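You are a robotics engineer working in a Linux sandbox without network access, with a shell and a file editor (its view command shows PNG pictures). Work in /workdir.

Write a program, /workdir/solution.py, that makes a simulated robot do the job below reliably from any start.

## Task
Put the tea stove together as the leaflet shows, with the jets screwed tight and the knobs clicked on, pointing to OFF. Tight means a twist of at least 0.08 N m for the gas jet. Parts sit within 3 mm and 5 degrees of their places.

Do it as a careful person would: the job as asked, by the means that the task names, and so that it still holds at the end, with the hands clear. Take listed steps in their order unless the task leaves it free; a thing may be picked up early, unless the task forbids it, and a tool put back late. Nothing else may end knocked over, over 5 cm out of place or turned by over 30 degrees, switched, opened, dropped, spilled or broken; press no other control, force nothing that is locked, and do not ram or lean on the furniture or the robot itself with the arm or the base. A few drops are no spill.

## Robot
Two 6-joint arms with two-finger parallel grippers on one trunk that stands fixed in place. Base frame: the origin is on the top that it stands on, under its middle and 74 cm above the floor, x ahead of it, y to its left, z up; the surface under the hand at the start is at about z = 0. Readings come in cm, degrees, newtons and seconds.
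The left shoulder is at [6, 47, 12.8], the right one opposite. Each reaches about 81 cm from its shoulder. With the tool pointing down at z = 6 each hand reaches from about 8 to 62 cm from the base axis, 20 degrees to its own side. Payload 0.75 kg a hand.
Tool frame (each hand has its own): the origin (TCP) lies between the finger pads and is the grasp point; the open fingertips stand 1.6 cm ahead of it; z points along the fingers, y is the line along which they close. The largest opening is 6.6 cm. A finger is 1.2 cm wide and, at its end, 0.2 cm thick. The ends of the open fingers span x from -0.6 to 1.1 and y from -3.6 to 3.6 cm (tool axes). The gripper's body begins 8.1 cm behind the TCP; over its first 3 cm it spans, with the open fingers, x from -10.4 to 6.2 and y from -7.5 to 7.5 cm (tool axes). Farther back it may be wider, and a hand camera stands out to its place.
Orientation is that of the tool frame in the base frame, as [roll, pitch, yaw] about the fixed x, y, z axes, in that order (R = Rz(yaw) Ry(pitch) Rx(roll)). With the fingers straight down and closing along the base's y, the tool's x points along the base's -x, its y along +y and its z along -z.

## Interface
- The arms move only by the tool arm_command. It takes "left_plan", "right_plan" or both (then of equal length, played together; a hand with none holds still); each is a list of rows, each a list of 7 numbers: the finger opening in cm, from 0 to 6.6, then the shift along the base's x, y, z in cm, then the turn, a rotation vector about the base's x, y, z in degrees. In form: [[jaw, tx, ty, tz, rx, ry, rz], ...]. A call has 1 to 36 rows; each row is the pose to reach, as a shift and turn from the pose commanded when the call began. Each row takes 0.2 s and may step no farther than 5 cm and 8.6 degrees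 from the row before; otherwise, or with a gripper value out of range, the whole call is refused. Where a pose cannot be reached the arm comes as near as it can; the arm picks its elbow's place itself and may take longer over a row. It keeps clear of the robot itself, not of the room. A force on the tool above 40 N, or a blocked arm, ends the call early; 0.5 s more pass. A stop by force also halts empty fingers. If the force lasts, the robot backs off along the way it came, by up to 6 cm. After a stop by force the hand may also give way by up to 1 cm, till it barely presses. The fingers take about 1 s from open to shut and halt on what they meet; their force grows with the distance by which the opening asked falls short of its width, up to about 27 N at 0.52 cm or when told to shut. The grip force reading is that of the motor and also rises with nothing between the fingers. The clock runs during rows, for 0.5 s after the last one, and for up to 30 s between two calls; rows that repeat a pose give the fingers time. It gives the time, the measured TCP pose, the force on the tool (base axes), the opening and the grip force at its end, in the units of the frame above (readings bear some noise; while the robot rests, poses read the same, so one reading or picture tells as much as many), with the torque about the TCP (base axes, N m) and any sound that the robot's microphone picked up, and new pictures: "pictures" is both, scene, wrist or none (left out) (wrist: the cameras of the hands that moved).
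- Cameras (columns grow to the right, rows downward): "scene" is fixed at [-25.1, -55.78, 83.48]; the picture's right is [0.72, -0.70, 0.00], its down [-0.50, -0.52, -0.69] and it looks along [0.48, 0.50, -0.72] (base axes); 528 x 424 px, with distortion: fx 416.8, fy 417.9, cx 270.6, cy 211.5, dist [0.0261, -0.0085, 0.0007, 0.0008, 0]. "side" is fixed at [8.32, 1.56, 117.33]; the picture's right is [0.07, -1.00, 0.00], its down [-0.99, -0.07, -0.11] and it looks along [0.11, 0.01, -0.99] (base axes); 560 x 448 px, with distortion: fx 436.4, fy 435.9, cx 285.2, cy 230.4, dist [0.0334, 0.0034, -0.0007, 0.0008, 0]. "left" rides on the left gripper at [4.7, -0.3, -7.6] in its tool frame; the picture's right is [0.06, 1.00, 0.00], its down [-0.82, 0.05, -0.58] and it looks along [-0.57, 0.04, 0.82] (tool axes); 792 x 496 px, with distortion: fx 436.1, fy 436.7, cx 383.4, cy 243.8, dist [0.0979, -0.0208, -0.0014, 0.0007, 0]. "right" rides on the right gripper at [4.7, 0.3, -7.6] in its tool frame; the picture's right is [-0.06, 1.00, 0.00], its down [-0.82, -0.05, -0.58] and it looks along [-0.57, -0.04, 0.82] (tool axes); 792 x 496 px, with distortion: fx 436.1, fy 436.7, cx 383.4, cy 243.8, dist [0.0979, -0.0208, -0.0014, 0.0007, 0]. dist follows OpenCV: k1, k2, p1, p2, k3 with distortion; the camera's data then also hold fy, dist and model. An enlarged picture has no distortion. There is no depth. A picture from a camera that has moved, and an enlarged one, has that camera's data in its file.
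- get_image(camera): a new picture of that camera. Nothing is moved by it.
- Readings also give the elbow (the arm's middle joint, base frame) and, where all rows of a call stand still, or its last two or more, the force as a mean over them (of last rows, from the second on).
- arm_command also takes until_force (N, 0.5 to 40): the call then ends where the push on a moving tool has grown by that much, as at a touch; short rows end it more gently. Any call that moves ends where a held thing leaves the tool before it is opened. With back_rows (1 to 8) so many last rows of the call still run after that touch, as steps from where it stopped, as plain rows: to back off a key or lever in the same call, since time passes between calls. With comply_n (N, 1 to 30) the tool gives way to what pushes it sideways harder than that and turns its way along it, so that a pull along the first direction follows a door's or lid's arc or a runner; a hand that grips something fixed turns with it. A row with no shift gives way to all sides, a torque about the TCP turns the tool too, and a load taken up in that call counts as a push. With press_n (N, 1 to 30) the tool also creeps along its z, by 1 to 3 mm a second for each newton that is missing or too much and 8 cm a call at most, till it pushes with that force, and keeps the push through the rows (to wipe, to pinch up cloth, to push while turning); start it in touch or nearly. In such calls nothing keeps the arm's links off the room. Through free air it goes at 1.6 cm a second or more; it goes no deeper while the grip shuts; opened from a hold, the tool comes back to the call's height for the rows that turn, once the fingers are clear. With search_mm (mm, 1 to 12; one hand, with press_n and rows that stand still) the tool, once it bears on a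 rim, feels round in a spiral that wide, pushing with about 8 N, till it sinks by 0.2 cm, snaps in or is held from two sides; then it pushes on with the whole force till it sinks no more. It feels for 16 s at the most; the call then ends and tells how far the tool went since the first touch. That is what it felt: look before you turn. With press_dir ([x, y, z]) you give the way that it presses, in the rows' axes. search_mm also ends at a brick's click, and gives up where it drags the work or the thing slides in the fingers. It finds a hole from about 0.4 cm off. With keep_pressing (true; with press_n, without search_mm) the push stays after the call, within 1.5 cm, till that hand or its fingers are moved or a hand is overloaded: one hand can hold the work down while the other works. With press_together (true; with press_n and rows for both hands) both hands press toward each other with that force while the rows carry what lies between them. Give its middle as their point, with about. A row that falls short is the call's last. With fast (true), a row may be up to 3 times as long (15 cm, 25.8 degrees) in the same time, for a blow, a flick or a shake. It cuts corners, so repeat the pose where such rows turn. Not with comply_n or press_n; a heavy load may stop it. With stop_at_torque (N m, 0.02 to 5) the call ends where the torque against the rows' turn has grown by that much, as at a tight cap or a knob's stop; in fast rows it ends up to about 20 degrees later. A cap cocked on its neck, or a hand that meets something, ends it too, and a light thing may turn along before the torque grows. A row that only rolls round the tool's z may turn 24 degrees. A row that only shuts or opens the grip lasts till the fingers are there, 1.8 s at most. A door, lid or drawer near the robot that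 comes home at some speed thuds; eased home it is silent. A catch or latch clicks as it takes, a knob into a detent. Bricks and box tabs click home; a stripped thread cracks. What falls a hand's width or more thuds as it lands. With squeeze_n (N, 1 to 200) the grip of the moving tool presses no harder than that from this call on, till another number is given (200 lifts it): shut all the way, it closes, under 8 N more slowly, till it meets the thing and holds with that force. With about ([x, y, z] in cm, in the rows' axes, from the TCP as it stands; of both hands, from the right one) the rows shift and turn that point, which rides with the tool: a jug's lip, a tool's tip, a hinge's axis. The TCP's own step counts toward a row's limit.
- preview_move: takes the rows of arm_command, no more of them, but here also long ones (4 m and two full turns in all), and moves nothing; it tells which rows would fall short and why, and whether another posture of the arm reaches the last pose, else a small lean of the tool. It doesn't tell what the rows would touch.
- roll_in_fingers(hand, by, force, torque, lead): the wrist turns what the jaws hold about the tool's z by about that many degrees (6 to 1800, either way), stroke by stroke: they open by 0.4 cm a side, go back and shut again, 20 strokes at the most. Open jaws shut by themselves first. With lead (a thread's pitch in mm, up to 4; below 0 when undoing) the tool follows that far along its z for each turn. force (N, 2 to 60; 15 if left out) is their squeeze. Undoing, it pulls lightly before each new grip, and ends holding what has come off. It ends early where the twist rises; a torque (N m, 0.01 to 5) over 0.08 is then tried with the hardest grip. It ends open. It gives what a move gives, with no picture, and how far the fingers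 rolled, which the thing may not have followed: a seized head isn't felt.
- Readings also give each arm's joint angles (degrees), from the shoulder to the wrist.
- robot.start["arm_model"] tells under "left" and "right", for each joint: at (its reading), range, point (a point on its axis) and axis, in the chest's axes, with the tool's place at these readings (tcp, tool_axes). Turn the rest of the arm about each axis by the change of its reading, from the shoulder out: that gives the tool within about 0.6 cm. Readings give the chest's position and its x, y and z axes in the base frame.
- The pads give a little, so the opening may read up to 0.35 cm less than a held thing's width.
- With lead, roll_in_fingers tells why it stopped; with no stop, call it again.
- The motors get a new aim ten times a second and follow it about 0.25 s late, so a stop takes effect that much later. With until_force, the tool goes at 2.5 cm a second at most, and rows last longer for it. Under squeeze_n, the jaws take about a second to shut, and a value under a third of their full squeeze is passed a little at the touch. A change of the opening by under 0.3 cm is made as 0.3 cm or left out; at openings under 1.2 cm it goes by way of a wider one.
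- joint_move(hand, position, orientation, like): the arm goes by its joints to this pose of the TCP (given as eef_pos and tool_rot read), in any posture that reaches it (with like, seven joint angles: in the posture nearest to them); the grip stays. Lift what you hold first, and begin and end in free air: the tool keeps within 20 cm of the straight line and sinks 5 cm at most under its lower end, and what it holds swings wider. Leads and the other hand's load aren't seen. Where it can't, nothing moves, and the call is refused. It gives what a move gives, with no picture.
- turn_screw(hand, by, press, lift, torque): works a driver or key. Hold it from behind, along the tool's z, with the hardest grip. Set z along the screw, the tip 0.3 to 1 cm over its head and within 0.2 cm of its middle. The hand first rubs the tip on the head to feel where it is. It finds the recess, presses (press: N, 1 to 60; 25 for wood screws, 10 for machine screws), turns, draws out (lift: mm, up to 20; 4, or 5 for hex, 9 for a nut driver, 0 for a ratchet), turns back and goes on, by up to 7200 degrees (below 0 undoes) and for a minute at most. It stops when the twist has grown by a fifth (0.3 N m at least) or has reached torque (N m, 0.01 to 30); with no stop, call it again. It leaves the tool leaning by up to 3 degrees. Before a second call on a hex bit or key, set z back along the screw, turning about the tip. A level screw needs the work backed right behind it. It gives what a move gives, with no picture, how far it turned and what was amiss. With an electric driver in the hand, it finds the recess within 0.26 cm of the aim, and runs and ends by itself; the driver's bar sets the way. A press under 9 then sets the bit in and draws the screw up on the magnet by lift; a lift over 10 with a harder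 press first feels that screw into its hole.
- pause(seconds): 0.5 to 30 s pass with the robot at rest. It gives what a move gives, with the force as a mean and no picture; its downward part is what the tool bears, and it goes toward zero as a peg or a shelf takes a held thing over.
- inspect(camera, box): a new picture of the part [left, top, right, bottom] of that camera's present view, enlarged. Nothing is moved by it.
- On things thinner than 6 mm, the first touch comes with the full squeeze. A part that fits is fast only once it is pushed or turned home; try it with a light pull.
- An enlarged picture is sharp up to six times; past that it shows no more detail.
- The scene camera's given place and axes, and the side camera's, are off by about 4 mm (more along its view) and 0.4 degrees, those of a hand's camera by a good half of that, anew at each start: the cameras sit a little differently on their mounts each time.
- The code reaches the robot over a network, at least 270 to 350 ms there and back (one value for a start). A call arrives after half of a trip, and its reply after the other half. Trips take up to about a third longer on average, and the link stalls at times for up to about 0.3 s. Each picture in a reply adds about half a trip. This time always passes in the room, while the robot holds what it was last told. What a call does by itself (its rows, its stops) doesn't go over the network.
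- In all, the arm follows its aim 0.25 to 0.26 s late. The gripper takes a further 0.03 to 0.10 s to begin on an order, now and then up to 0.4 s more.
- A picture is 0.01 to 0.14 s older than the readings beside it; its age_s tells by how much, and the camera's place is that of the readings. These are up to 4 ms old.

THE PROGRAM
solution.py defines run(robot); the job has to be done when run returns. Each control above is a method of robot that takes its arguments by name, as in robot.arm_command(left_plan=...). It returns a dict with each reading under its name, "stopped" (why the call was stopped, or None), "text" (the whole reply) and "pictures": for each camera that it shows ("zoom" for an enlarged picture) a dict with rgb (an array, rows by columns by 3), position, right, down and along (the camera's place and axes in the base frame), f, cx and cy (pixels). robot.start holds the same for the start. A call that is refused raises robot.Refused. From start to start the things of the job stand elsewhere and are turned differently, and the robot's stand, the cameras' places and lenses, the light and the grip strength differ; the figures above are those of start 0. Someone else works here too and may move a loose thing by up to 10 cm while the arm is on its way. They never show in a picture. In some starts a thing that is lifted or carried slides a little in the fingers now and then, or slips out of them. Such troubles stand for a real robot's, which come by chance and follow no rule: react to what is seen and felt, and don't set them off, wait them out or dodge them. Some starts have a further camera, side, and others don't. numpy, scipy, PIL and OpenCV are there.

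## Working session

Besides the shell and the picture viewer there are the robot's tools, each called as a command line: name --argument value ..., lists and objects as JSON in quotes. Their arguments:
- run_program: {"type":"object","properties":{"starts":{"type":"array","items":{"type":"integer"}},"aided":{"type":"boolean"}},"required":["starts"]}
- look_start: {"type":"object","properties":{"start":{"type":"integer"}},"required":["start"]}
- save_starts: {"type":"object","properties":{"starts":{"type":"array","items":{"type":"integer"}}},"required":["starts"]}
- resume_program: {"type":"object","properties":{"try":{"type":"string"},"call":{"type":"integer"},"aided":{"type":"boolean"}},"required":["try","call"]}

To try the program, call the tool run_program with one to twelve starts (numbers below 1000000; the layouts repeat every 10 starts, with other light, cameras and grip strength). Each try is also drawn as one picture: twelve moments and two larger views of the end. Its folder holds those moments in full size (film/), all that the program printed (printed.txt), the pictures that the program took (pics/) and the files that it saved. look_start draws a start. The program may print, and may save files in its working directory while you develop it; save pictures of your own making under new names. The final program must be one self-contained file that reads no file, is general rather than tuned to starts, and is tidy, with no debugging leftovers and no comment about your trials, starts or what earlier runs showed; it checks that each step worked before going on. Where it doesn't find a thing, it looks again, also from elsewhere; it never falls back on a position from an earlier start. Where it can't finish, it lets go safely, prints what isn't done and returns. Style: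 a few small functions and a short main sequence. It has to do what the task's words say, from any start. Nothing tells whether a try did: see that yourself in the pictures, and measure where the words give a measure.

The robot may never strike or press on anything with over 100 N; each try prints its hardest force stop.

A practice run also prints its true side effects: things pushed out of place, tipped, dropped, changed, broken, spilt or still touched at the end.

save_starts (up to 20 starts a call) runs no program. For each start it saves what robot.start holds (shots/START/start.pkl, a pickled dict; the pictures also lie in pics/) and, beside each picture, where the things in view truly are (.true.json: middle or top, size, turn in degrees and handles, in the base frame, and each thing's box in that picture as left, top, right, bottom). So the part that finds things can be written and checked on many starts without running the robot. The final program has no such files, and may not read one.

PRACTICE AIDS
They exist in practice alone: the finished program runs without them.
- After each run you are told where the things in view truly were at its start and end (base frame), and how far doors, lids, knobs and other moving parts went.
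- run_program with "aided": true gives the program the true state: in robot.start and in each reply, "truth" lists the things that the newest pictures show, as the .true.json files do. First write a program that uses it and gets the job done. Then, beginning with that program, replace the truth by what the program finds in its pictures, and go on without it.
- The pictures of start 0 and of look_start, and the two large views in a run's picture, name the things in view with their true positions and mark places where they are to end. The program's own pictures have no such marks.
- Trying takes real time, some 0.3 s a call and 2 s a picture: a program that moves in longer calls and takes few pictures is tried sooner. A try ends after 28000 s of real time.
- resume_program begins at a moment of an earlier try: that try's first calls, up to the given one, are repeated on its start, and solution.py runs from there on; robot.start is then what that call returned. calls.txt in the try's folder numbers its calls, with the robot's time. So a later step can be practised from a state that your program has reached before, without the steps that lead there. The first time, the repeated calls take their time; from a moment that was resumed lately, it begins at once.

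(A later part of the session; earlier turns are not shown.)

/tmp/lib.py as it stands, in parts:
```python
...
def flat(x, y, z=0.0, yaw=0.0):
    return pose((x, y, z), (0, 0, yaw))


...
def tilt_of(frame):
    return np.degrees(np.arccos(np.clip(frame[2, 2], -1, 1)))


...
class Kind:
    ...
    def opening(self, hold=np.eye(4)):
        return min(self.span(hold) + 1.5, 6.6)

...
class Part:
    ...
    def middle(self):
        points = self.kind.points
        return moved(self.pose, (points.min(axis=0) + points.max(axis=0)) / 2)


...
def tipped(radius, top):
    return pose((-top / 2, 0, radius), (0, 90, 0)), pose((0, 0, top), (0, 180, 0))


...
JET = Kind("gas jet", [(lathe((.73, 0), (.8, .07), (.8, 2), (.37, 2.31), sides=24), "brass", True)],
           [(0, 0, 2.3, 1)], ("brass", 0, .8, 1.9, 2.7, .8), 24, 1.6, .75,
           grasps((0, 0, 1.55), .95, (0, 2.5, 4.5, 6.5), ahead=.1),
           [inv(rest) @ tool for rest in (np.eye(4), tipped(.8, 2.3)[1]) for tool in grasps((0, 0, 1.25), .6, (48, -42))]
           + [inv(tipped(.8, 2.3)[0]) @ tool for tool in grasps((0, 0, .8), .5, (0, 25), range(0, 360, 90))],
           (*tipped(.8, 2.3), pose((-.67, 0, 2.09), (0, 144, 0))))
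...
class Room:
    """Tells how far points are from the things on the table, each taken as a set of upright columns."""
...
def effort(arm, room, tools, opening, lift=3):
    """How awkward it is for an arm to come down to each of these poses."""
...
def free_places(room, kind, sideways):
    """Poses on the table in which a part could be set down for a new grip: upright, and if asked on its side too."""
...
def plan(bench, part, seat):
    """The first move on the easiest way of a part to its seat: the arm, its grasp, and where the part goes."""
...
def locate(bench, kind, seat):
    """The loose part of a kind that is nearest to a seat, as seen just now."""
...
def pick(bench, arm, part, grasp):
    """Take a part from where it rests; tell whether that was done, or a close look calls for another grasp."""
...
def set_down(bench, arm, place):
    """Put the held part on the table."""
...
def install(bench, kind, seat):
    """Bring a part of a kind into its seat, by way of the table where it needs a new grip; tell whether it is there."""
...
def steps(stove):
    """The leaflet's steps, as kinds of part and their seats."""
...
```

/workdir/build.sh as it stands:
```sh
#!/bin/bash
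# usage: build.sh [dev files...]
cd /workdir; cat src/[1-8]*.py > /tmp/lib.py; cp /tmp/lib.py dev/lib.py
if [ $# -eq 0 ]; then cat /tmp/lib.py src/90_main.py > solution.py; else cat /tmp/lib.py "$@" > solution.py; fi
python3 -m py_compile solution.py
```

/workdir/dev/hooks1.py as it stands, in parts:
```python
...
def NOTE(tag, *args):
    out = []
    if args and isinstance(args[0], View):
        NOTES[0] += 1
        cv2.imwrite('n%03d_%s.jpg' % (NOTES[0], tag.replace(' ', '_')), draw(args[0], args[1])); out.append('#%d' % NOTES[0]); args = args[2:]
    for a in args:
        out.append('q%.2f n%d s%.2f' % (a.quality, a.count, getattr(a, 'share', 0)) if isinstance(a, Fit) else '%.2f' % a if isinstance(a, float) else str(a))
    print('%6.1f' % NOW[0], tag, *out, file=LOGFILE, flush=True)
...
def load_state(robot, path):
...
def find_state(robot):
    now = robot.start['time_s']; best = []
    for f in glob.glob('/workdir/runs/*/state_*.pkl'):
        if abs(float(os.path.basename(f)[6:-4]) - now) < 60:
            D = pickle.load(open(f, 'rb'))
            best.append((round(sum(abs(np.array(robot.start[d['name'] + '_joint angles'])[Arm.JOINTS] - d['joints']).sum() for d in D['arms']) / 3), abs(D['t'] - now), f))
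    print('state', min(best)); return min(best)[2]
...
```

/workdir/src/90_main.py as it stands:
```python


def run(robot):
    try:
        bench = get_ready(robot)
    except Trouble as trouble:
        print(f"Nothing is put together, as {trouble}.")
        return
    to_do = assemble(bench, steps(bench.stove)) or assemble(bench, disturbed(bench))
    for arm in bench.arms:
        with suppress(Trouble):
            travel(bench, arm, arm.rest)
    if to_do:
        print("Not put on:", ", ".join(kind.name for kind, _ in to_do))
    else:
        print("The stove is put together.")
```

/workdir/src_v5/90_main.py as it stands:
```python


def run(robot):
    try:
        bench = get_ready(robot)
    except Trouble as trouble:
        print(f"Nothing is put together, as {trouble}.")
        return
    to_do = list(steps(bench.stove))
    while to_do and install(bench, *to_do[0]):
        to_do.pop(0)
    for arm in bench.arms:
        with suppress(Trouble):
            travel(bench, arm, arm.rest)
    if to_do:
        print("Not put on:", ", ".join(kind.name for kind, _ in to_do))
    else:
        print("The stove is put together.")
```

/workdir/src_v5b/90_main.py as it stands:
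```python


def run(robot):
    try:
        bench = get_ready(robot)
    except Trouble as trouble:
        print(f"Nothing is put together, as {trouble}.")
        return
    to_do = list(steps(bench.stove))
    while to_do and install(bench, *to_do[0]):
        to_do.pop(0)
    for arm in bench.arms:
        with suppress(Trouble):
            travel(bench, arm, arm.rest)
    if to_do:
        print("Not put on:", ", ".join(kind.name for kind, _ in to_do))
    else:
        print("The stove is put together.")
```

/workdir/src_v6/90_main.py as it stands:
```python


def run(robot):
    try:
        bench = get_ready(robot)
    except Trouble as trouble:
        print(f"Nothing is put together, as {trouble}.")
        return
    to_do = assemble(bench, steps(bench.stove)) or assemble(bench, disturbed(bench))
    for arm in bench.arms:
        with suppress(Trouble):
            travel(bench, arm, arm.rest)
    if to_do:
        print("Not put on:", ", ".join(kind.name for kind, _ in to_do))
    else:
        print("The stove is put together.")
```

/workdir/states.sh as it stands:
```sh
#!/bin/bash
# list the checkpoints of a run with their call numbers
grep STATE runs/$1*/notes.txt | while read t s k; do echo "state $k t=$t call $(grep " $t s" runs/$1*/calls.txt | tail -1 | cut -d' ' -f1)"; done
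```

resume_program --try "049_start63" --call 354

```text
start 63: the program ran to its end; ended at 676 s after 7 calls; force stops 0; side effects: none; picture: runs/051_start63/film.png
truly, at the start (base frame, cm): pan support middle [45.4, 23.5, 3.3], turned 144.0 degrees; mixer cup middle [34.3, 39.3, 1.5], turned -64.0 degrees; large flame crown middle [17.4, -29.8, 1.0], turned 76.0 degrees; large burner cap middle [23.6, 6.2, 0.9], turned 91.0 degrees; pan support middle [52.8, -35.9, 3.3], turned -175.0 degrees; mixer cup middle [32.8, -31.8, 1.5], turned -91.0 degrees; small flame crown middle [21.5, 31.3, 1.0], turned 81.0 degrees; small burner cap middle [24.0, -46.1, 0.9], turned -157.0 degrees; spill pan middle [17.2, -9.6, 1.3], turned 93.0 degrees; gas jet middle [19.4, 18.0, 0.8], turned 147.0 degrees; gas knob middle [59.6, 2.8, 1.3], turned 53.0 degrees; gas jet middle [27.1, -14.2, 0.8], turned 94.0 degrees; gas knob middle [20.2, -19.8, 1.3], turned 19.0 degrees; leaflet middle [74.8, -14.0, 13.3], turned -85.0 degrees
truly, at the end (base frame, cm): pan support middle [45.4, 23.5, 3.3], turned 144.0 degrees; mixer cup middle [34.3, 39.3, 1.5], turned -64.0 degrees; large flame crown middle [17.4, -29.8, 1.0], turned 76.0 degrees; large burner cap middle [23.6, 6.2, 0.9], turned 91.0 degrees; pan support middle [52.8, -35.9, 3.3], turned -175.0 degrees; mixer cup middle [32.8, -31.8, 1.5], turned -91.0 degrees; small flame crown middle [21.5, 31.3, 1.0], turned 81.0 degrees; small burner cap middle [24.0, -46.1, 0.9], turned -157.0 degrees; spill pan middle [17.2, -9.6, 1.3], turned 93.0 degrees; gas jet middle [41.9, 3.5, 6.7], turned -164.0 degrees; gas knob middle [59.6, 2.8, 1.3], turned 53.0 degrees; gas jet middle [20.7, -15.8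, 0.8], turned -77.0 degrees; gas knob middle [20.2, -19.8, 1.3], turned 19.0 degrees
state (98, 41.299999999999955, '/workdir/runs/020_start1/state_700.0.pkl')
ALL DONE []
real 17s, cpu 1s, sim 676s, calls 9
```

```bash
cd /workdir; ./states.sh 049_start64 | head -3; cat > dev/head.py <<'EOF'
def put(bench, part, rest):
    room = Room(bench, part); kind = part.kind
    places = np.array([p @ flat(0, 0, 0, yaw) @ rest for p in free_places(room, kind, False) for yaw in range(0, 360, 45)])
    options = []
    for arm in bench.arms:
        for hold in kind.spins @ np.array(kind.carrying)[:, None]:
            a, b = effort(arm, room, part.pose @ hold, kind.opening(hold[0])), effort(arm, room, places[:, None] @ hold, kind.opening(hold[0])).min(axis=1)
            options.append((a.min() + b.min(), arm, hold[a.argmin()], places[b.argmin()]))
    cost, arm, grasp, place = min(options, key=lambda o: o[0]); print('put', cost, place[:3, 3])
    assert pick(bench, arm, part, grasp)
    part = set_down(bench, arm, place)
    part.pose = flat(*part.middle[:2], 0, 30) @ kind.tipped[0]; bench.upset.add(kind)
def run(robot):
    bench, first = load_state(robot, find_state(robot))
    for k, rest in ((0, JET.tipped[1]), (1, JET.tipped[2])):
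        kind, seat = list(steps(bench.stove))[k]
        put(bench, locate(bench, kind, seat), rest); NOTE('PUT')
        print(install(bench, kind, seat))
    pickle.dump(STEPLOG, open('steps.pkl', 'wb'))
EOF
./build.sh dev/hooks1.py dev/head.py
```

```text
state 0 t=326.3 call 149
state 1 t=596.9 call 308
state 2 t=814.0 call 429
```

resume_program --try "049_start64" --call 149

```text
start 64: the program crashed; ended at 1412 s after 574 calls; force stops 0; side effects: none; picture: runs/052_start64/film.png
truly, at the start (base frame, cm): pan support middle [40.1, 27.5, 3.3], turned -163.0 degrees; mixer cup middle [12.6, 19.4, 1.5], turned -110.0 degrees; large flame crown middle [18.6, -31.0, 1.0], turned 174.0 degrees; large burner cap middle [42.0, 43.6, 0.9], turned -11.0 degrees; pan support middle [41.2, -28.8, 3.3], turned -82.0 degrees; mixer cup middle [38.4, -46.5, 1.5], turned 124.0 degrees; small flame crown middle [29.0, 50.7, 1.0], turned -166.0 degrees; small burner cap middle [20.0, -16.8, 0.9], turned 31.0 degrees; spill pan middle [15.7, 1.0, 1.3], turned -171.0 degrees; gas jet middle [17.3, 13.2, 0.8], turned 3.0 degrees; gas knob middle [8.7, -14.8, 1.3], turned 177.0 degrees; gas jet middle [26.9, -34.3, 0.8], turned -91.0 degrees; gas knob middle [12.7, -22.8, 1.3], turned -39.0 degrees
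truly, at the end (base frame, cm): pan support middle [40.1, 27.5, 3.3], turned -163.0 degrees; mixer cup middle [12.6, 19.4, 1.5], turned -110.0 degrees; large flame crown middle [18.6, -31.0, 1.0], turned 174.0 degrees; large burner cap middle [42.0, 43.6, 0.9], turned -11.0 degrees; pan support middle [41.2, -28.8, 3.3], turned -82.0 degrees; mixer cup middle [38.4, -46.5, 1.5], turned 124.0 degrees; small flame crown middle [29.0, 50.7, 1.0], turned -166.0 degrees; small burner cap middle [20.0, -16.8, 0.9], turned 31.0 degrees; spill pan middle [15.7, 1.0, 1.3], turned -171.0 degrees; gas jet middle [37.8, 25.4, 0.8], turned -159.0 degrees; gas knob middle [8.7, -14.8, 1.3], turned 177.0 degrees; gas jet middle [36.9, 8.5, 6.7], turned -132.0 degrees; gas knob middle [12.7, -22.8, 1.3], turned -39.0 degrees
state (0, 0.0, '/workdir/runs/049_start64/state_326.3.pkl')
put inf [ 13.  -28.    2.3]
True
No gas jet was found.
Traceback (most recent call last):
  File "solution.py", line 1506, in run
    put(bench, locate(bench, kind, seat), rest); NOTE('PUT')
    ~~~^^^^^^^^^^^^^^^^^^^^^^^^^^^^^^^^^^^^^^^^
  File "solution.py", line 1491, in put
    room = Room(bench, part); kind = part.kind
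                                     ^^^^^^^^^
AttributeError: 'NoneType' object has no attribute 'kind'
```

```bash
cd /workdir; R=$(ls -d runs/05*_start64 | tail -1); grep -E " (plan|pick|PUT|RETRY|seen|again|set down|gripped)" $R/notes.txt | cut -c1-170 | head -60
```

```text
 342.9 seen #1 1.0s gas jet 16.7,13.2,0.6 t90 q1.00
 357.8 pick #2 q1.00 n41 s1.00 [ 0.04 -0.   -0.08 -0.    0.02 -1.11]
 368.4 gripped 1.46 [ 0.02 -0.14 -0.01  0.27 -0.05  0.68]
 475.1 set down 23.80
 478.0 PUT
 488.8 seen #4 1.2s 
 488.8 again #5 q0.32 n22 s1.00 [ 4.5  -2.73  0.01 -0.    0.   59.2 ]
 496.4 seen #6 1.2s 
 496.4 again #7 q0.31 n13 s1.00 [  6.23  -1.56   1.29 -67.08  -8.79 122.64]
 511.1 seen #8 1.9s pan support 40.6,-28.6,3.4 t1 q0.78; gas jet 26.3,-34.1,0.7 t90 q1.00
 511.1 plan gas jet right [ 26.34 -34.09   0.69] [ 30.83  24.73   1.96 -31.51   0.     5.     0.  ] [ 25.   -41.15   0.8 ]
 519.8 pick #9 q1.00 n44 s1.00 [ 0.02 -0.   -0.05  0.02  0.   -0.16]
 531.5 gripped 2.23 [ 0.03 -0.07  0.1  -0.46 -0.02  0.14]
 552.6 set down -0.20
 556.4 plan gas jet right [ 25.09 -40.     0.6 ] [22.17 21.13  1.39 67.55  0.35 41.46  0.13] [17. 16.  0.]
 567.6 pick #11 q0.98 n43 s1.00 [-0.22  0.04  0.02 -0.01  0.   -0.8 ]
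 578.1 gripped 1.45 [-0.09 -0.15 -0.01 -0.71  0.65 -0.1 ]
 608.8 set down 0.01
 613.4 plan gas jet left [17.12 16.03  1.17] [-69.31  32.98   2.3    9.77  -0.75  -0.62   0.  ] seat
 636.7 pick #13 q0.86 n37 s1.00 [-0.07 -0.18 -0.13 -0.04  0.04  4.96]
 650.5 gripped 1.46 [-0.04 -0.05  0.04 -0.17  0.29  0.22]
 773.7 seen #18 1.4s small flame crown 28.1,50.8,1.0 t0 q0.96
 781.3 seen #19 1.9s 
 789.2 seen #20 1.1s 
 796.8 seen #21 1.1s 
 804.7 seen #22 1.6s 
 813.9 seen #23 1.9s 
 822.7 seen #24 1.7s 
 830.6 seen #25 1.9s pan support 39.3,27.6,3.2 t0 q0.87
 839.8 seen #26 1.1s mixer cup 11.8,19.4,1.4 t0 q0.89
 848.1 seen #27 1.4s 
 859.6 seen #28 2.3s 
 877.2 seen #29 1.6s 
 884.8 seen #30 0.9s 
 891.8 seen #31 1.2s 
 899.6 seen #32 1.0s 
 907.1 seen #33 2.2s 
 917.2 seen #34 1.2s pan support 40.6,-28.6,3.3 t0 q0.81
 924.9 seen #35 1.5s 
 932.5 seen #36 2.6s pan support 40.6,-28.6,3.3 t0 q0.92
 942.3 seen #37 1.5s 
 950.3 seen #38 1.9s 
 958.7 seen #39 2.0s 
 980.0 seen #40 1.8s 
 988.4 seen #41 1.5s 
 997.4 seen #42 1.5s 
1005.6 seen #43 1.3s 
1013.3 seen #44 1.4s 
1025.5 seen #45 1.4s 
1037.7 seen #46 1.5s 
1054.5 seen #47 1.5s 
1064.3 seen #48 2.3s 
1078.3 seen #49 1.0s 
1087.5 seen #50 1.6s 
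1106.8 seen #51 1.5s 
1115.0 seen #52 0.6s 
1122.9 seen #53 1.3s 
1130.3 seen #54 1.4s 
1139.2 seen #55 1.2s 
1150.4 seen #56 1.2s mixer cup 37.8,-46.4,1.5 t0 q0.91
```

```bash
cd /workdir; cat > dev/head.py <<'EOF'
def put(bench, part, seat, rest):
    F = JET.tipped[1]
    while True:
        ghost = Part(JET, part.pose @ F); bench.loose.remove(part); bench.loose.append(ghost)
        arm, grasp, place = plan(bench, ghost, seat)
        bench.loose.remove(ghost); bench.loose.append(part)
        assert pick(bench, arm, part, F @ grasp)
        if tilt_of(place) < 10: break
        part = set_down(bench, arm, place @ F)
    places = np.array([flat(*place[:2, 3], 0, yaw) @ rest for yaw in range(0, 360, 15)])
    costs = effort(arm, Room(bench), places[:, None] @ JET.spins @ inv(arm.held.pose), 3.1).min(axis=1); print('put', costs.min())
    part = set_down(bench, arm, places[costs.argmin()])
    part.pose = flat(*part.middle[:2], 0, 30) @ JET.tipped[0]; bench.upset.add(JET)
def run(robot):
    bench, first = load_state(robot, find_state(robot))
    for k, rest in ((0, JET.tipped[1]), (1, JET.tipped[2])):
        kind, seat = list(steps(bench.stove))[k]
        put(bench, locate(bench, kind, seat), seat, rest); NOTE('PUT')
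        print(install(bench, kind, seat))
    pickle.dump(STEPLOG, open('steps.pkl', 'wb'))
EOF
./build.sh dev/hooks1.py dev/head.py
```

```text
(no output)
```

resume_program --try "049_start64" --call 149

```text
start 64: the program ran to its end; ended at 1068 s after 437 calls; force stops 0; side effects: none; picture: runs/053_start64/film.png
truly, at the start (base frame, cm): pan support middle [40.1, 27.5, 3.3], turned -163.0 degrees; mixer cup middle [12.6, 19.4, 1.5], turned -110.0 degrees; large flame crown middle [18.6, -31.0, 1.0], turned 174.0 degrees; large burner cap middle [42.0, 43.6, 0.9], turned -11.0 degrees; pan support middle [41.2, -28.8, 3.3], turned -82.0 degrees; mixer cup middle [38.4, -46.5, 1.5], turned 124.0 degrees; small flame crown middle [29.0, 50.7, 1.0], turned -166.0 degrees; small burner cap middle [20.0, -16.8, 0.9], turned 31.0 degrees; spill pan middle [15.7, 1.0, 1.3], turned -171.0 degrees; gas jet middle [17.3, 13.2, 0.8], turned 3.0 degrees; gas knob middle [8.7, -14.8, 1.3], turned 177.0 degrees; gas jet middle [26.9, -34.3, 0.8], turned -91.0 degrees; gas knob middle [12.7, -22.8, 1.3], turned -39.0 degrees
truly, at the end (base frame, cm): pan support middle [40.1, 27.5, 3.3], turned -163.0 degrees; mixer cup middle [12.6, 19.4, 1.5], turned -110.0 degrees; large flame crown middle [18.6, -31.0, 1.0], turned 174.0 degrees; large burner cap middle [42.0, 43.6, 0.9], turned -11.0 degrees; pan support middle [41.2, -28.8, 3.3], turned -82.0 degrees; mixer cup middle [43.9, -38.3, 1.5], turned 122.0 degrees; small flame crown middle [29.0, 50.7, 1.0], turned -166.0 degrees; small burner cap middle [20.0, -16.8, 0.9], turned 31.0 degrees; spill pan middle [15.7, 1.0, 1.3], turned -171.0 degrees; gas jet middle [36.9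, 8.5, 6.7], turned 28.0 degrees; gas knob middle [8.7, -14.8, 1.3], turned 177.0 degrees; gas jet middle [36.9, -8.5, 6.7], turned -45.0 degrees; gas knob middle [12.7, -22.8, 1.3], turned -39.0 degrees; leaflet middle [65.8, -9.5, 13.3], turned -107.0 degrees
state (0, 0.0, '/workdir/runs/049_start64/state_326.3.pkl')
put 5.697313563488617
True
put 1.1120530829771205
True
```

```bash
cd /workdir; R=$(ls -d runs/05*_start64 | tail -1); grep -E " (plan|pick|PUT|RETRY|seen|again|set down)" $R/notes.txt | cut -c1-150 | head -50
```

```text
 342.9 seen #1 0.9s gas jet 16.7,13.2,0.6 t90 q1.00
 350.5 pick #2 q1.00 n45 s1.00 [ 0.03 -0.04 -0.03 -0.02  0.03  1.27]
 384.0 set down -0.25
 401.8 pick #4 q0.95 n42 s1.00 [-0.32  0.15 -0.01  0.   -0.01  0.03]
 436.8 set down -0.03
 441.4 PUT
 452.0 seen #6 1.9s pan support 39.3,27.6,3.3 t0 q0.80; gas jet 25.0,31.8,1.1 t0 q0.79
 452.0 plan gas jet left [25.01 31.79  1.15] [-37.55  24.71   2.27   9.48  -0.03  -0.02   0.  ] seat
 460.6 pick #7 q0.95 n38 s1.00 [  0.02   0.01   2.29 -11.76 179.56   0.03]
 460.6 plan gas jet left [25.02 31.79  1.13] [ -39.74   24.07    1.99 -119.69   -0.02   42.08   -0.01] [24.19 35.19  0.8 ]
 475.5 pick #8 q0.94 n34 s1.00 [-0.03 -0.05 -0.09  0.01 -0.1  -2.54]
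 519.8 set down -0.07
 523.9 plan gas jet left [24.94 35.84  0.73] [ -27.3    22.56    1.8  -107.87   -0.42  -48.56    0.19] [29. 40.  0.]
 543.3 pick #10 q1.00 n35 s0.70 [-0.21 -0.41 -0.09 -0.01  0.   -0.28]
 588.9 set down -0.17
 592.6 plan gas jet left [29.02 39.94  0.98] [-16.32  24.59   2.1  -13.43  -0.05  -0.51   0.  ] seat
 605.4 pick #12 q0.84 n38 s1.00 [ 0.08  0.01  0.05  0.01 -0.    5.02]
 744.4 seen #17 1.7s pan support 40.6,-28.6,3.4 t1 q0.80; gas jet 26.3,-34.1,0.7 t90 q1.00
 758.8 pick #18 q0.95 n42 s1.00 [-0.03  0.06 -0.11 -0.   -0.   -0.07]
 800.9 set down -0.17
 805.1 PUT
 812.8 seen #20 1.1s gas jet 44.9,-44.0,1.1 t144 q0.96
 812.8 plan gas jet right [ 44.89 -44.03   1.05] [  4.01  39.55   2.49  13.34   0.   -12.01  -0.  ] [ 29.   -45.15   0.8 ]
 821.8 pick #21 q1.00 n46 s1.00 [ 0.07  0.03 -0.07  0.02  0.    1.14]
 861.5 set down -0.22
 865.7 plan gas jet right [ 29.05 -44.01   0.57] [  8.79  23.81   1.64 -99.41  -0.28 -48.81   0.13] [ 29. -44.   0.]
 875.7 pick #23 q0.97 n37 s0.73 [ 0.02 -0.3   0.04 -0.01  0.01  0.25]
 913.0 set down -0.16
 917.1 plan gas jet right [ 29.07 -44.07   1.01] [ 6.5  23.8   2.13 -7.3  -0.47 -0.42  0.  ] seat
 929.7 pick #25 q0.95 n38 s1.00 [ 0.01 -0.01  0.06 -0.08  0.    0.12]
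```

```bash
cd /workdir; rm -rf src_v7; cp -r src src_v7; ./build.sh dev/hooks1.py dev/all.py; tail -2 solution.py
```

```text
        pickle.dump(STEPLOG, open('steps.pkl', 'wb'))
LAST = 13
```

run_program --starts '[70,71,72,73,74,75,76,77,78,79]'

```text
start 70: the program ran to its end; ended at 2214 s after 1346 calls; force stops 0; side effects: none; picture: runs/054_start70/film.png
truly, at the start (base frame, cm): pan support middle [35.1, 32.7, 3.3], turned -142.0 degrees; mixer cup middle [9.7, 23.4, 1.5], turned 100.0 degrees; large flame crown middle [6.3, -32.3, 1.0], turned 170.0 degrees; large burner cap middle [22.5, 50.7, 0.9], turned 11.0 degrees; pan support middle [47.0, -26.6, 3.3], turned 16.0 degrees; mixer cup middle [26.1, -33.1, 1.5], turned 5.0 degrees; small flame crown middle [8.3, 12.4, 1.0], turned -176.0 degrees; small burner cap middle [24.5, -24.2, 0.9], turned -174.0 degrees; spill pan middle [14.3, -3.7, 1.3], turned -106.0 degrees; gas jet middle [15.0, 6.9, 0.8], turned 169.0 degrees; gas knob middle [28.8, 19.2, 1.3], turned 160.0 degrees; gas jet middle [33.1, -32.5, 0.8], turned -31.0 degrees; gas knob middle [10.7, -15.4, 1.3], turned -150.0 degrees
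truly, at the end (base frame, cm): pan support middle [37.0, 8.4, 8.3], turned -180.0 degrees; mixer cup middle [36.9, 8.5, 7.0], turned 139.0 degrees; large flame crown middle [37.0, 8.5, 8.7], turned 59.0 degrees; large burner cap middle [36.9, 8.5, 9.9], turned 161.0 degrees; pan support middle [36.9, -8.6, 8.3], turned 0.0 degrees; mixer cup middle [36.9, -8.5, 7.0], turned 15.0 degrees; small flame crown middle [36.9, -8.5, 8.7], turned 151.0 degrees; small burner cap middle [36.9, -8.4, 9.9], turned 141.0 degrees; spill pan middle [27.6, -0.1, 1.6], turned -90.0 degrees; gas jet middle [36.9, 8.5, 6.7], turned 31.0 degrees; gas knob middle [26.9, 14.0, 6.4], turned -90.0 degrees; gas jet middle [36.9, -8.5, 6.7], turned 28.0 degrees; gas knob middle [26.9, -14.0, 6.4], turned -90.0 degrees
Trying again, as the gas jet is not where it was.
Trying again, as the spill pan is not where it was.
ALL DONE []
real 2067s, cpu 108s, sim 2214s, calls 1362

start 71: the program ran to its end; ended at 1963 s after 1130 calls; force stops 0; side effects: none; picture: runs/054_start71/film.png
truly, at the start (base frame, cm): pan support middle [49.2, 31.7, 3.3], turned 128.0 degrees; mixer cup middle [20.2, 30.1, 1.5], turned 53.0 degrees; large flame crown middle [16.6, -31.2, 1.0], turned 156.0 degrees; large burner cap middle [53.6, 46.7, 0.9], turned -110.0 degrees; pan support middle [36.7, -29.4, 3.3], turned 100.0 degrees; mixer cup middle [34.6, -46.8, 1.5], turned -84.0 degrees; small flame crown middle [42.9, 52.3, 1.0], turned 62.0 degrees; small burner cap middle [20.3, -44.0, 0.9], turned 3.0 degrees; spill pan middle [19.0, -0.4, 1.3], turned -79.0 degrees; gas jet middle [23.7, 13.5, 0.8], turned -168.0 degrees; gas knob middle [33.2, 30.1, 1.3], turned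 -54.0 degrees; gas jet middle [54.4, -15.6, 0.8], turned -73.0 degrees; gas knob middle [19.7, -14.6, 1.3], turned -42.0 degrees
truly, at the end (base frame, cm): pan support middle [41.8, 13.5, 8.3], turned 90.0 degrees; mixer cup middle [41.9, 13.5, 7.0], turned 59.0 degrees; large flame crown middle [41.9, 13.5, 8.7], turned -45.0 degrees; large burner cap middle [42.0, 13.5, 9.9], turned 178.0 degrees; pan support middle [41.9, -3.5, 8.3], turned 90.0 degrees; mixer cup middle [41.8, -3.5, 7.0], turned -49.0 degrees; small flame crown middle [41.8, -3.4, 8.7], turned -4.0 degrees; small burner cap middle [41.9, -3.5, 9.9], turned -34.0 degrees; spill pan middle [32.7, 4.9, 1.6], turned -90.0 degrees; gas jet middle [41.9, 13.5, 6.7], turned -123.0 degrees; gas knob middle [31.9, 19.0, 6.4], turned -90.0 degrees; gas jet middle [41.9, -3.5, 6.7], turned -46.0 degrees; gas knob middle [31.9, -9.0, 6.4], turned -90.0 degrees
Trying again, as the large flame crown is not where it was.
ALL DONE []
real 1784s, cpu 74s, sim 1963s, calls 1146

start 72: the program ran to its end; ended at 2124 s after 1224 calls; force stops 0; side effects: none; picture: runs/054_start72/film.png
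truly, at the start (base frame, cm): pan support middle [45.1, 21.3, 3.3], turned 126.0 degrees; mixer cup middle [21.1, 17.9, 1.5], turned -56.0 degrees; large flame crown middle [31.5, -50.8, 1.0], turned -22.0 degrees; large burner cap middle [43.3, 41.5, 0.9], turned -96.0 degrees; pan support middle [49.0, -37.7, 3.3], turned -50.0 degrees; mixer cup middle [42.0, -55.6, 1.5], turned 39.0 degrees; small flame crown middle [33.4, 38.4, 1.0], turned -17.0 degrees; small burner cap middle [32.1, -29.3, 0.9], turned 55.0 degrees; spill pan middle [18.5, -25.2, 1.3], turned 41.0 degrees; gas jet middle [25.1, 7.0, 0.8], turned 107.0 degrees; gas knob middle [26.8, -6.0, 1.3], turned -132.0 degrees; gas jet middle [16.2, -3.9, 0.8], turned 16.0 degrees; gas knob middle [24.1, -13.9, 1.3], turned 66.0 degrees
truly, at the end (base frame, cm): pan support middle [41.8, 3.6, 8.3], turned 90.0 degrees; mixer cup middle [41.9, 3.4, 7.0], turned -59.0 degrees; large flame crown middle [41.9, 3.4, 8.7], turned 38.0 degrees; large burner cap middle [41.9, 3.5, 9.9], turned -125.0 degrees; pan support middle [41.9, -13.6, 8.3], turned 0.0 degrees; mixer cup middle [41.9, -13.5, 7.0], turned 101.0 degrees; small flame crown middle [41.9, -13.5, 8.7], turned -89.0 degrees; small burner cap middle [41.9, -13.5, 9.9], turned 55.0 degrees; spill pan middle [32.7, -4.9, 1.6], turned -90.0 degrees; gas jet middle [41.9, 3.5, 6.7], turned -174.0 degrees; gas knob middle [31.9, 9.0, 6.4], turned -90.0 degrees; gas jet middle [41.9, -13.5, 6.7], turned 55.0 degrees; gas knob middle [31.9, -19.0, 6.4], turned -90.0 degrees
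ALL DONE []
real 1952s, cpu 107s, sim 2124s, calls 1240

start 73: the program ran to its end; ended at 2141 s after 1281 calls; force stops 0; side effects: none; picture: runs/054_start73/film.png
truly, at the start (base frame, cm): pan support middle [45.4, 23.5, 3.3], turned 144.0 degrees; mixer cup middle [34.3, 39.3, 1.5], turned -64.0 degrees; large flame crown middle [17.4, -29.8, 1.0], turned 76.0 degrees; large burner cap middle [23.6, 6.2, 0.9], turned 91.0 degrees; pan support middle [52.8, -35.9, 3.3], turned -175.0 degrees; mixer cup middle [32.8, -31.8, 1.5], turned -91.0 degrees; small flame crown middle [21.5, 31.3, 1.0], turned 81.0 degrees; small burner cap middle [24.0, -46.1, 0.9], turned -157.0 degrees; spill pan middle [17.2, -9.6, 1.3], turned 93.0 degrees; gas jet middle [19.4, 18.0, 0.8], turned 147.0 degrees; gas knob middle [59.6, 2.8, 1.3], turned 53.0 degrees; gas jet middle [27.1, -14.2, 0.8], turned 94.0 degrees; gas knob middle [20.2, -19.8, 1.3], turned 19.0 degrees; leaflet middle [74.8, -14.0, 13.3], turned -85.0 degrees
truly, at the end (base frame, cm): pan support middle [41.8, 3.6, 8.3], turned 90.0 degrees; mixer cup middle [41.9, 3.4, 7.0], turned -93.0 degrees; large flame crown middle [41.9, 3.4, 8.7], turned -61.0 degrees; large burner cap middle [41.9, 3.4, 9.9], turned 85.0 degrees; pan support middle [41.9, -13.6, 8.3], turned 180.0 degrees; mixer cup middle [42.0, -13.5, 7.0], turned -93.0 degrees; small flame crown middle [42.0, -13.5, 8.7], turned -12.0 degrees; small burner cap middle [42.0, -13.5, 9.9], turned 131.0 degrees; spill pan middle [32.7, -5.1, 1.6], turned -90.0 degrees; gas jet middle [41.9, 3.5, 6.7], turned -124.0 degrees; gas knob middle [31.9, 9.0, 6.4], turned -91.0 degrees; gas jet middle [41.9, -13.5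, 6.7], turned 125.0 degrees; gas knob middle [31.9, -19.0, 6.4], turned -90.0 degrees
ALL DONE []
real 1986s, cpu 101s, sim 2141s, calls 1297

start 74: the program ran to its end; ended at 1996 s after 1157 calls; force stops 0; side effects: none; picture: runs/054_start74/film.png
truly, at the start (base frame, cm): pan support middle [40.1, 27.5, 3.3], turned -163.0 degrees; mixer cup middle [12.6, 19.4, 1.5], turned -110.0 degrees; large flame crown middle [18.6, -31.0, 1.0], turned 174.0 degrees; large burner cap middle [42.0, 43.6, 0.9], turned -11.0 degrees; pan support middle [41.2, -28.8, 3.3], turned -82.0 degrees; mixer cup middle [38.4, -46.5, 1.5], turned 124.0 degrees; small flame crown middle [29.0, 50.7, 1.0], turned -166.0 degrees; small burner cap middle [20.0, -16.8, 0.9], turned 31.0 degrees; spill pan middle [15.7, 1.0, 1.3], turned -171.0 degrees; gas jet middle [17.3, 13.2, 0.8], turned 3.0 degrees; gas knob middle [8.7, -14.8, 1.3], turned 177.0 degrees; gas jet middle [26.9, -34.3, 0.8], turned -91.0 degrees; gas knob middle [12.7, -22.8, 1.3], turned -39.0 degrees
truly, at the end (base frame, cm): pan support middle [36.9, 8.4, 8.3], turned 180.0 degrees; mixer cup middle [36.9, 8.5, 7.0], turned -87.0 degrees; large flame crown middle [36.9, 8.5, 8.7], turned 49.0 degrees; large burner cap middle [36.9, 8.6, 9.9], turned -13.0 degrees; pan support middle [37.0, -8.4, 8.3], turned -90.0 degrees; mixer cup middle [36.9, -8.5, 7.0], turned 164.0 degrees; small flame crown middle [36.8, -8.6, 8.7], turned 38.0 degrees; small burner cap middle [36.8, -8.6, 9.9], turned 77.0 degrees; spill pan middle [27.7, 0.0, 1.6], turned -90.0 degrees; gas jet middle [36.9, 8.5, 6.7], turned 84.0 degrees; gas knob middle [26.9, 14.0, 6.4], turned -90.0 degrees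; gas jet middle [36.9, -8.5, 6.7], turned 171.0 degrees; gas knob middle [26.9, -14.0, 6.4], turned -90.0 degrees
ALL DONE []
real 1844s, cpu 96s, sim 1996s, calls 1173

start 75: the program ran to its end; ended at 2040 s after 1200 calls; force stops 0; side effects: none; picture: runs/054_start75/film.png
truly, at the start (base frame, cm): pan support middle [52.3, 23.4, 3.3], turned 178.0 degrees; mixer cup middle [39.5, 17.9, 1.5], turned 23.0 degrees; large flame crown middle [8.6, -31.7, 1.0], turned -132.0 degrees; large burner cap middle [20.4, 13.1, 0.9], turned -160.0 degrees; pan support middle [46.5, -39.6, 3.3], turned 143.0 degrees; mixer cup middle [33.6, -54.9, 1.5], turned 110.0 degrees; small flame crown middle [31.0, 30.1, 1.0], turned 108.0 degrees; small burner cap middle [22.8, -35.6, 0.9], turned 102.0 degrees; spill pan middle [10.0, -14.3, 1.3], turned 23.0 degrees; gas jet middle [22.5, 3.3, 0.8], turned -49.0 degrees; gas knob middle [24.9, -12.3, 1.3], turned -85.0 degrees; gas jet middle [28.3, -40.7, 0.8], turned -2.0 degrees; gas knob middle [31.6, -30.1, 1.3], turned 118.0 degrees
truly, at the end (base frame, cm): pan support middle [42.0, -1.5, 8.3], turned 180.0 degrees; mixer cup middle [41.8, -1.6, 7.0], turned 0.0 degrees; large flame crown middle [41.8, -1.6, 8.7], turned -120.0 degrees; large burner cap middle [41.8, -1.5, 9.9], turned -159.0 degrees; pan support middle [41.9, -18.5, 8.3], turned 180.0 degrees; mixer cup middle [41.9, -18.5, 7.0], turned 171.0 degrees; small flame crown middle [41.9, -18.5, 8.7], turned 52.0 degrees; small burner cap middle [41.9, -18.5, 9.9], turned 86.0 degrees; spill pan middle [32.7, -10.0, 1.6], turned -90.0 degrees; gas jet middle [41.9, -1.5, 6.7], turned 21.0 degrees; gas knob middle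 [31.9, 4.0, 6.4], turned -90.0 degrees; gas jet middle [41.9, -18.5, 6.7], turned -94.0 degrees; gas knob middle [31.9, -24.0, 6.4], turned -90.0 degrees
Trying again, as the gas jet is not where it was.
ALL DONE []
real 1854s, cpu 77s, sim 2040s, calls 1216

start 76: the program ran to its end; ended at 1969 s after 1200 calls; force stops 0; side effects: none; picture: runs/054_start76/film.png
truly, at the start (base frame, cm): pan support middle [42.4, 42.5, 3.3], turned 100.0 degrees; mixer cup middle [17.1, 29.3, 1.5], turned 160.0 degrees; large flame crown middle [9.4, -29.4, 1.0], turned 59.0 degrees; large burner cap middle [20.6, 50.5, 0.9], turned -154.0 degrees; pan support middle [33.7, -17.2, 3.3], turned 22.0 degrees; mixer cup middle [10.5, -4.4, 1.5], turned 165.0 degrees; small flame crown middle [40.1, 58.7, 1.0], turned 92.0 degrees; small burner cap middle [44.8, -32.9, 0.9], turned 62.0 degrees; spill pan middle [17.6, 6.7, 1.3], turned 63.0 degrees; gas jet middle [42.5, 31.1, 0.8], turned 158.0 degrees; gas knob middle [48.3, 22.7, 1.3], turned 86.0 degrees; gas jet middle [21.6, -14.6, 0.8], turned -52.0 degrees; gas knob middle [38.7, -43.9, 1.3], turned 3.0 degrees
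truly, at the end (base frame, cm): pan support middle [37.0, 18.4, 8.3], turned 90.0 degrees; mixer cup middle [36.9, 18.5, 7.0], turned 142.0 degrees; large flame crown middle [36.9, 18.5, 8.7], turned 108.0 degrees; large burner cap middle [36.9, 18.5, 9.9], turned 39.0 degrees; pan support middle [36.8, 1.5, 8.3], turned 0.0 degrees; mixer cup middle [37.0, 1.5, 7.0], turned 121.0 degrees; small flame crown middle [36.9, 1.5, 8.7], turned 4.0 degrees; small burner cap middle [36.8, 1.4, 9.9], turned 94.0 degrees; spill pan middle [27.7, 9.9, 1.6], turned -90.0 degrees; gas jet middle [36.9, 18.5, 6.7], turned -124.0 degrees; gas knob middle [26.9, 24.0, 6.4], turned -90.0 degrees; gas jet middle [36.9, 1.5, 6.7], turned -143.0 degrees; gas knob middle [26.9, -4.0, 6.4], turned -90.0 degrees
Trying again, as the right arm stopped: stopped in row 6 (right hand): the held thing left the tool; the commanded pose is now the measured one.
Trying again, as the left arm stopped: stopped in row 4 (left hand): the held thing left the tool; the commanded pose is now the measured one.
ALL DONE []
real 1836s, cpu 76s, sim 1969s, calls 1216

start 77: the program ran to its end; ended at 1915 s after 1132 calls; force stops 0; side effects: none; picture: runs/054_start77/film.png
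truly, at the start (base frame, cm): pan support middle [47.6, 25.6, 3.3], turned -11.0 degrees; mixer cup middle [26.2, 26.4, 1.5], turned -167.0 degrees; large flame crown middle [21.1, -57.0, 1.0], turned 108.0 degrees; large burner cap middle [32.3, 44.9, 0.9], turned 23.0 degrees; pan support middle [50.8, -39.6, 3.3], turned 56.0 degrees; mixer cup middle [13.7, -29.7, 1.5], turned 126.0 degrees; small flame crown middle [23.3, 34.8, 1.0], turned 72.0 degrees; small burner cap middle [34.3, -40.3, 0.9], turned 27.0 degrees; spill pan middle [20.4, -8.0, 1.3], turned -77.0 degrees; gas jet middle [25.6, 13.2, 0.8], turned -162.0 degrees; gas knob middle [22.8, 6.9, 1.3], turned -43.0 degrees; gas jet middle [16.2, 1.8, 0.8], turned 134.0 degrees; gas knob middle [23.1, -30.8, 1.3], turned 93.0 degrees
truly, at the end (base frame, cm): pan support middle [41.9, 3.5, 8.3], turned 0.0 degrees; mixer cup middle [41.9, 3.5, 7.0], turned -168.0 degrees; large flame crown middle [41.8, 3.5, 8.7], turned -26.0 degrees; large burner cap middle [41.9, 3.5, 9.9], turned -23.0 degrees; pan support middle [41.9, -13.5, 8.3], turned 90.0 degrees; mixer cup middle [41.9, -13.5, 7.0], turned 145.0 degrees; small flame crown middle [41.9, -13.5, 8.7], turned -14.0 degrees; small burner cap middle [41.8, -13.6, 9.9], turned 44.0 degrees; spill pan middle [32.7, -5.1, 1.6], turned -90.0 degrees; gas jet middle [41.9, 3.5, 6.7], turned 38.0 degrees; gas knob middle [31.9, 9.0, 6.4], turned -90.0 degrees; gas jet middle [41.9, -13.5, 6.7], turned 92.0 degrees; gas knob middle [31.9, -19.0, 6.4], turned -90.0 degrees
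Trying again, as the right arm stopped: stopped in row 4 (right hand): the held thing left the tool; the commanded pose is now the measured one.
ALL DONE []
real 1733s, cpu 70s, sim 1915s, calls 1148

start 78: the program ran to its end; ended at 2107 s after 1315 calls; force stops 0; side effects: none; picture: runs/054_start78/film.png
truly, at the start (base frame, cm): pan support middle [49.0, 35.8, 3.3], turned 17.0 degrees; mixer cup middle [26.9, 39.4, 1.5], turned 99.0 degrees; large flame crown middle [60.1, -32.9, 1.0], turned -90.0 degrees; large burner cap middle [15.1, 33.5, 0.9], turned 3.0 degrees; pan support middle [40.7, -22.8, 3.3], turned -90.0 degrees; mixer cup middle [18.1, 5.9, 1.5], turned -80.0 degrees; small flame crown middle [19.4, 19.2, 1.0], turned -106.0 degrees; small burner cap middle [42.7, -39.0, 0.9], turned 39.0 degrees; spill pan middle [26.1, -19.6, 1.3], turned 165.0 degrees; gas jet middle [36.7, 42.9, 0.8], turned -160.0 degrees; gas knob middle [24.5, 52.0, 1.3], turned 69.0 degrees; gas jet middle [36.1, -39.5, 0.8], turned -66.0 degrees; gas knob middle [25.9, -35.1, 1.3], turned 154.0 degrees
truly, at the end (base frame, cm): pan support middle [42.0, 13.4, 8.3], turned 0.0 degrees; mixer cup middle [41.9, 13.5, 7.0], turned 67.0 degrees; large flame crown middle [42.0, 13.5, 8.7], turned 157.0 degrees; large burner cap middle [42.0, 13.5, 9.9], turned 153.0 degrees; pan support middle [42.0, -3.6, 8.3], turned -90.0 degrees; mixer cup middle [41.9, -3.5, 7.0], turned -112.0 degrees; small flame crown middle [41.8, -3.5, 8.7], turned -100.0 degrees; small burner cap middle [41.8, -3.5, 9.9], turned 86.0 degrees; spill pan middle [32.7, 4.9, 1.6], turned -90.0 degrees; gas jet middle [41.9, 13.5, 6.7], turned 54.0 degrees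; gas knob middle [31.9, 19.0, 6.4], turned -92.0 degrees; gas jet middle [41.9, -3.5, 6.7], turned -156.0 degrees; gas knob middle [31.9, -9.0, 6.4], turned -90.0 degrees
Trying again, as the gas jet is not where it was.
Trying again, as the spill pan does not go into its seat.
ALL DONE []
real 1945s, cpu 78s, sim 2106s, calls 1331

start 79: the program ran to its end; ended at 1742 s after 1075 calls; force stops 0; side effects: none; picture: runs/054_start79/film.png
truly, at the start (base frame, cm): pan support middle [44.5, 30.7, 3.3], turned 18.0 degrees; mixer cup middle [29.1, 39.5, 1.5], turned -51.0 degrees; large flame crown middle [30.5, -54.3, 1.0], turned 144.0 degrees; large burner cap middle [40.3, 45.8, 0.9], turned -97.0 degrees; pan support middle [50.6, -35.4, 3.3], turned 155.0 degrees; mixer cup middle [53.0, -16.7, 1.5], turned -167.0 degrees; small flame crown middle [25.4, 1.9, 1.0], turned 1.0 degrees; small burner cap middle [31.5, -30.3, 0.9], turned -86.0 degrees; spill pan middle [18.7, -31.3, 1.3], turned 100.0 degrees; gas jet middle [25.2, -3.7, 0.8], turned 137.0 degrees; gas knob middle [16.5, 1.2, 1.3], turned -78.0 degrees; gas jet middle [34.2, -36.7, 0.8], turned 5.0 degrees; gas knob middle [21.3, -12.1, 1.3], turned -74.0 degrees; leaflet middle [71.7, 7.3, 13.3], turned -97.0 degrees
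truly, at the end (base frame, cm): pan support middle [42.0, 3.4, 8.3], turned 0.0 degrees; mixer cup middle [41.9, 3.5, 7.0], turned -81.0 degrees; large flame crown middle [41.9, 3.5, 8.7], turned -81.0 degrees; large burner cap middle [41.9, 3.5, 9.9], turned -128.0 degrees; pan support middle [41.9, -13.6, 8.3], turned 180.0 degrees; mixer cup middle [41.9, -13.5, 7.0], turned 61.0 degrees; small flame crown middle [41.9, -13.5, 8.7], turned 42.0 degrees; small burner cap middle [41.9, -13.6, 9.9], turned -161.0 degrees; spill pan middle [32.7, -5.0, 1.6], turned -90.0 degrees; gas jet middle [41.9, 3.5, 6.7], turned -105.0 degrees; gas knob middle [31.9, 9.0, 6.4], turned -91.0 degrees; gas jet middle [41.9, -13.5, 6.7], turned -3.0 degrees; gas knob middle [31.9, -19.0, 6.4], turned -90.0 degrees
ALL DONE []
real 1645s, cpu 66s, sim 1742s, calls 1091
```

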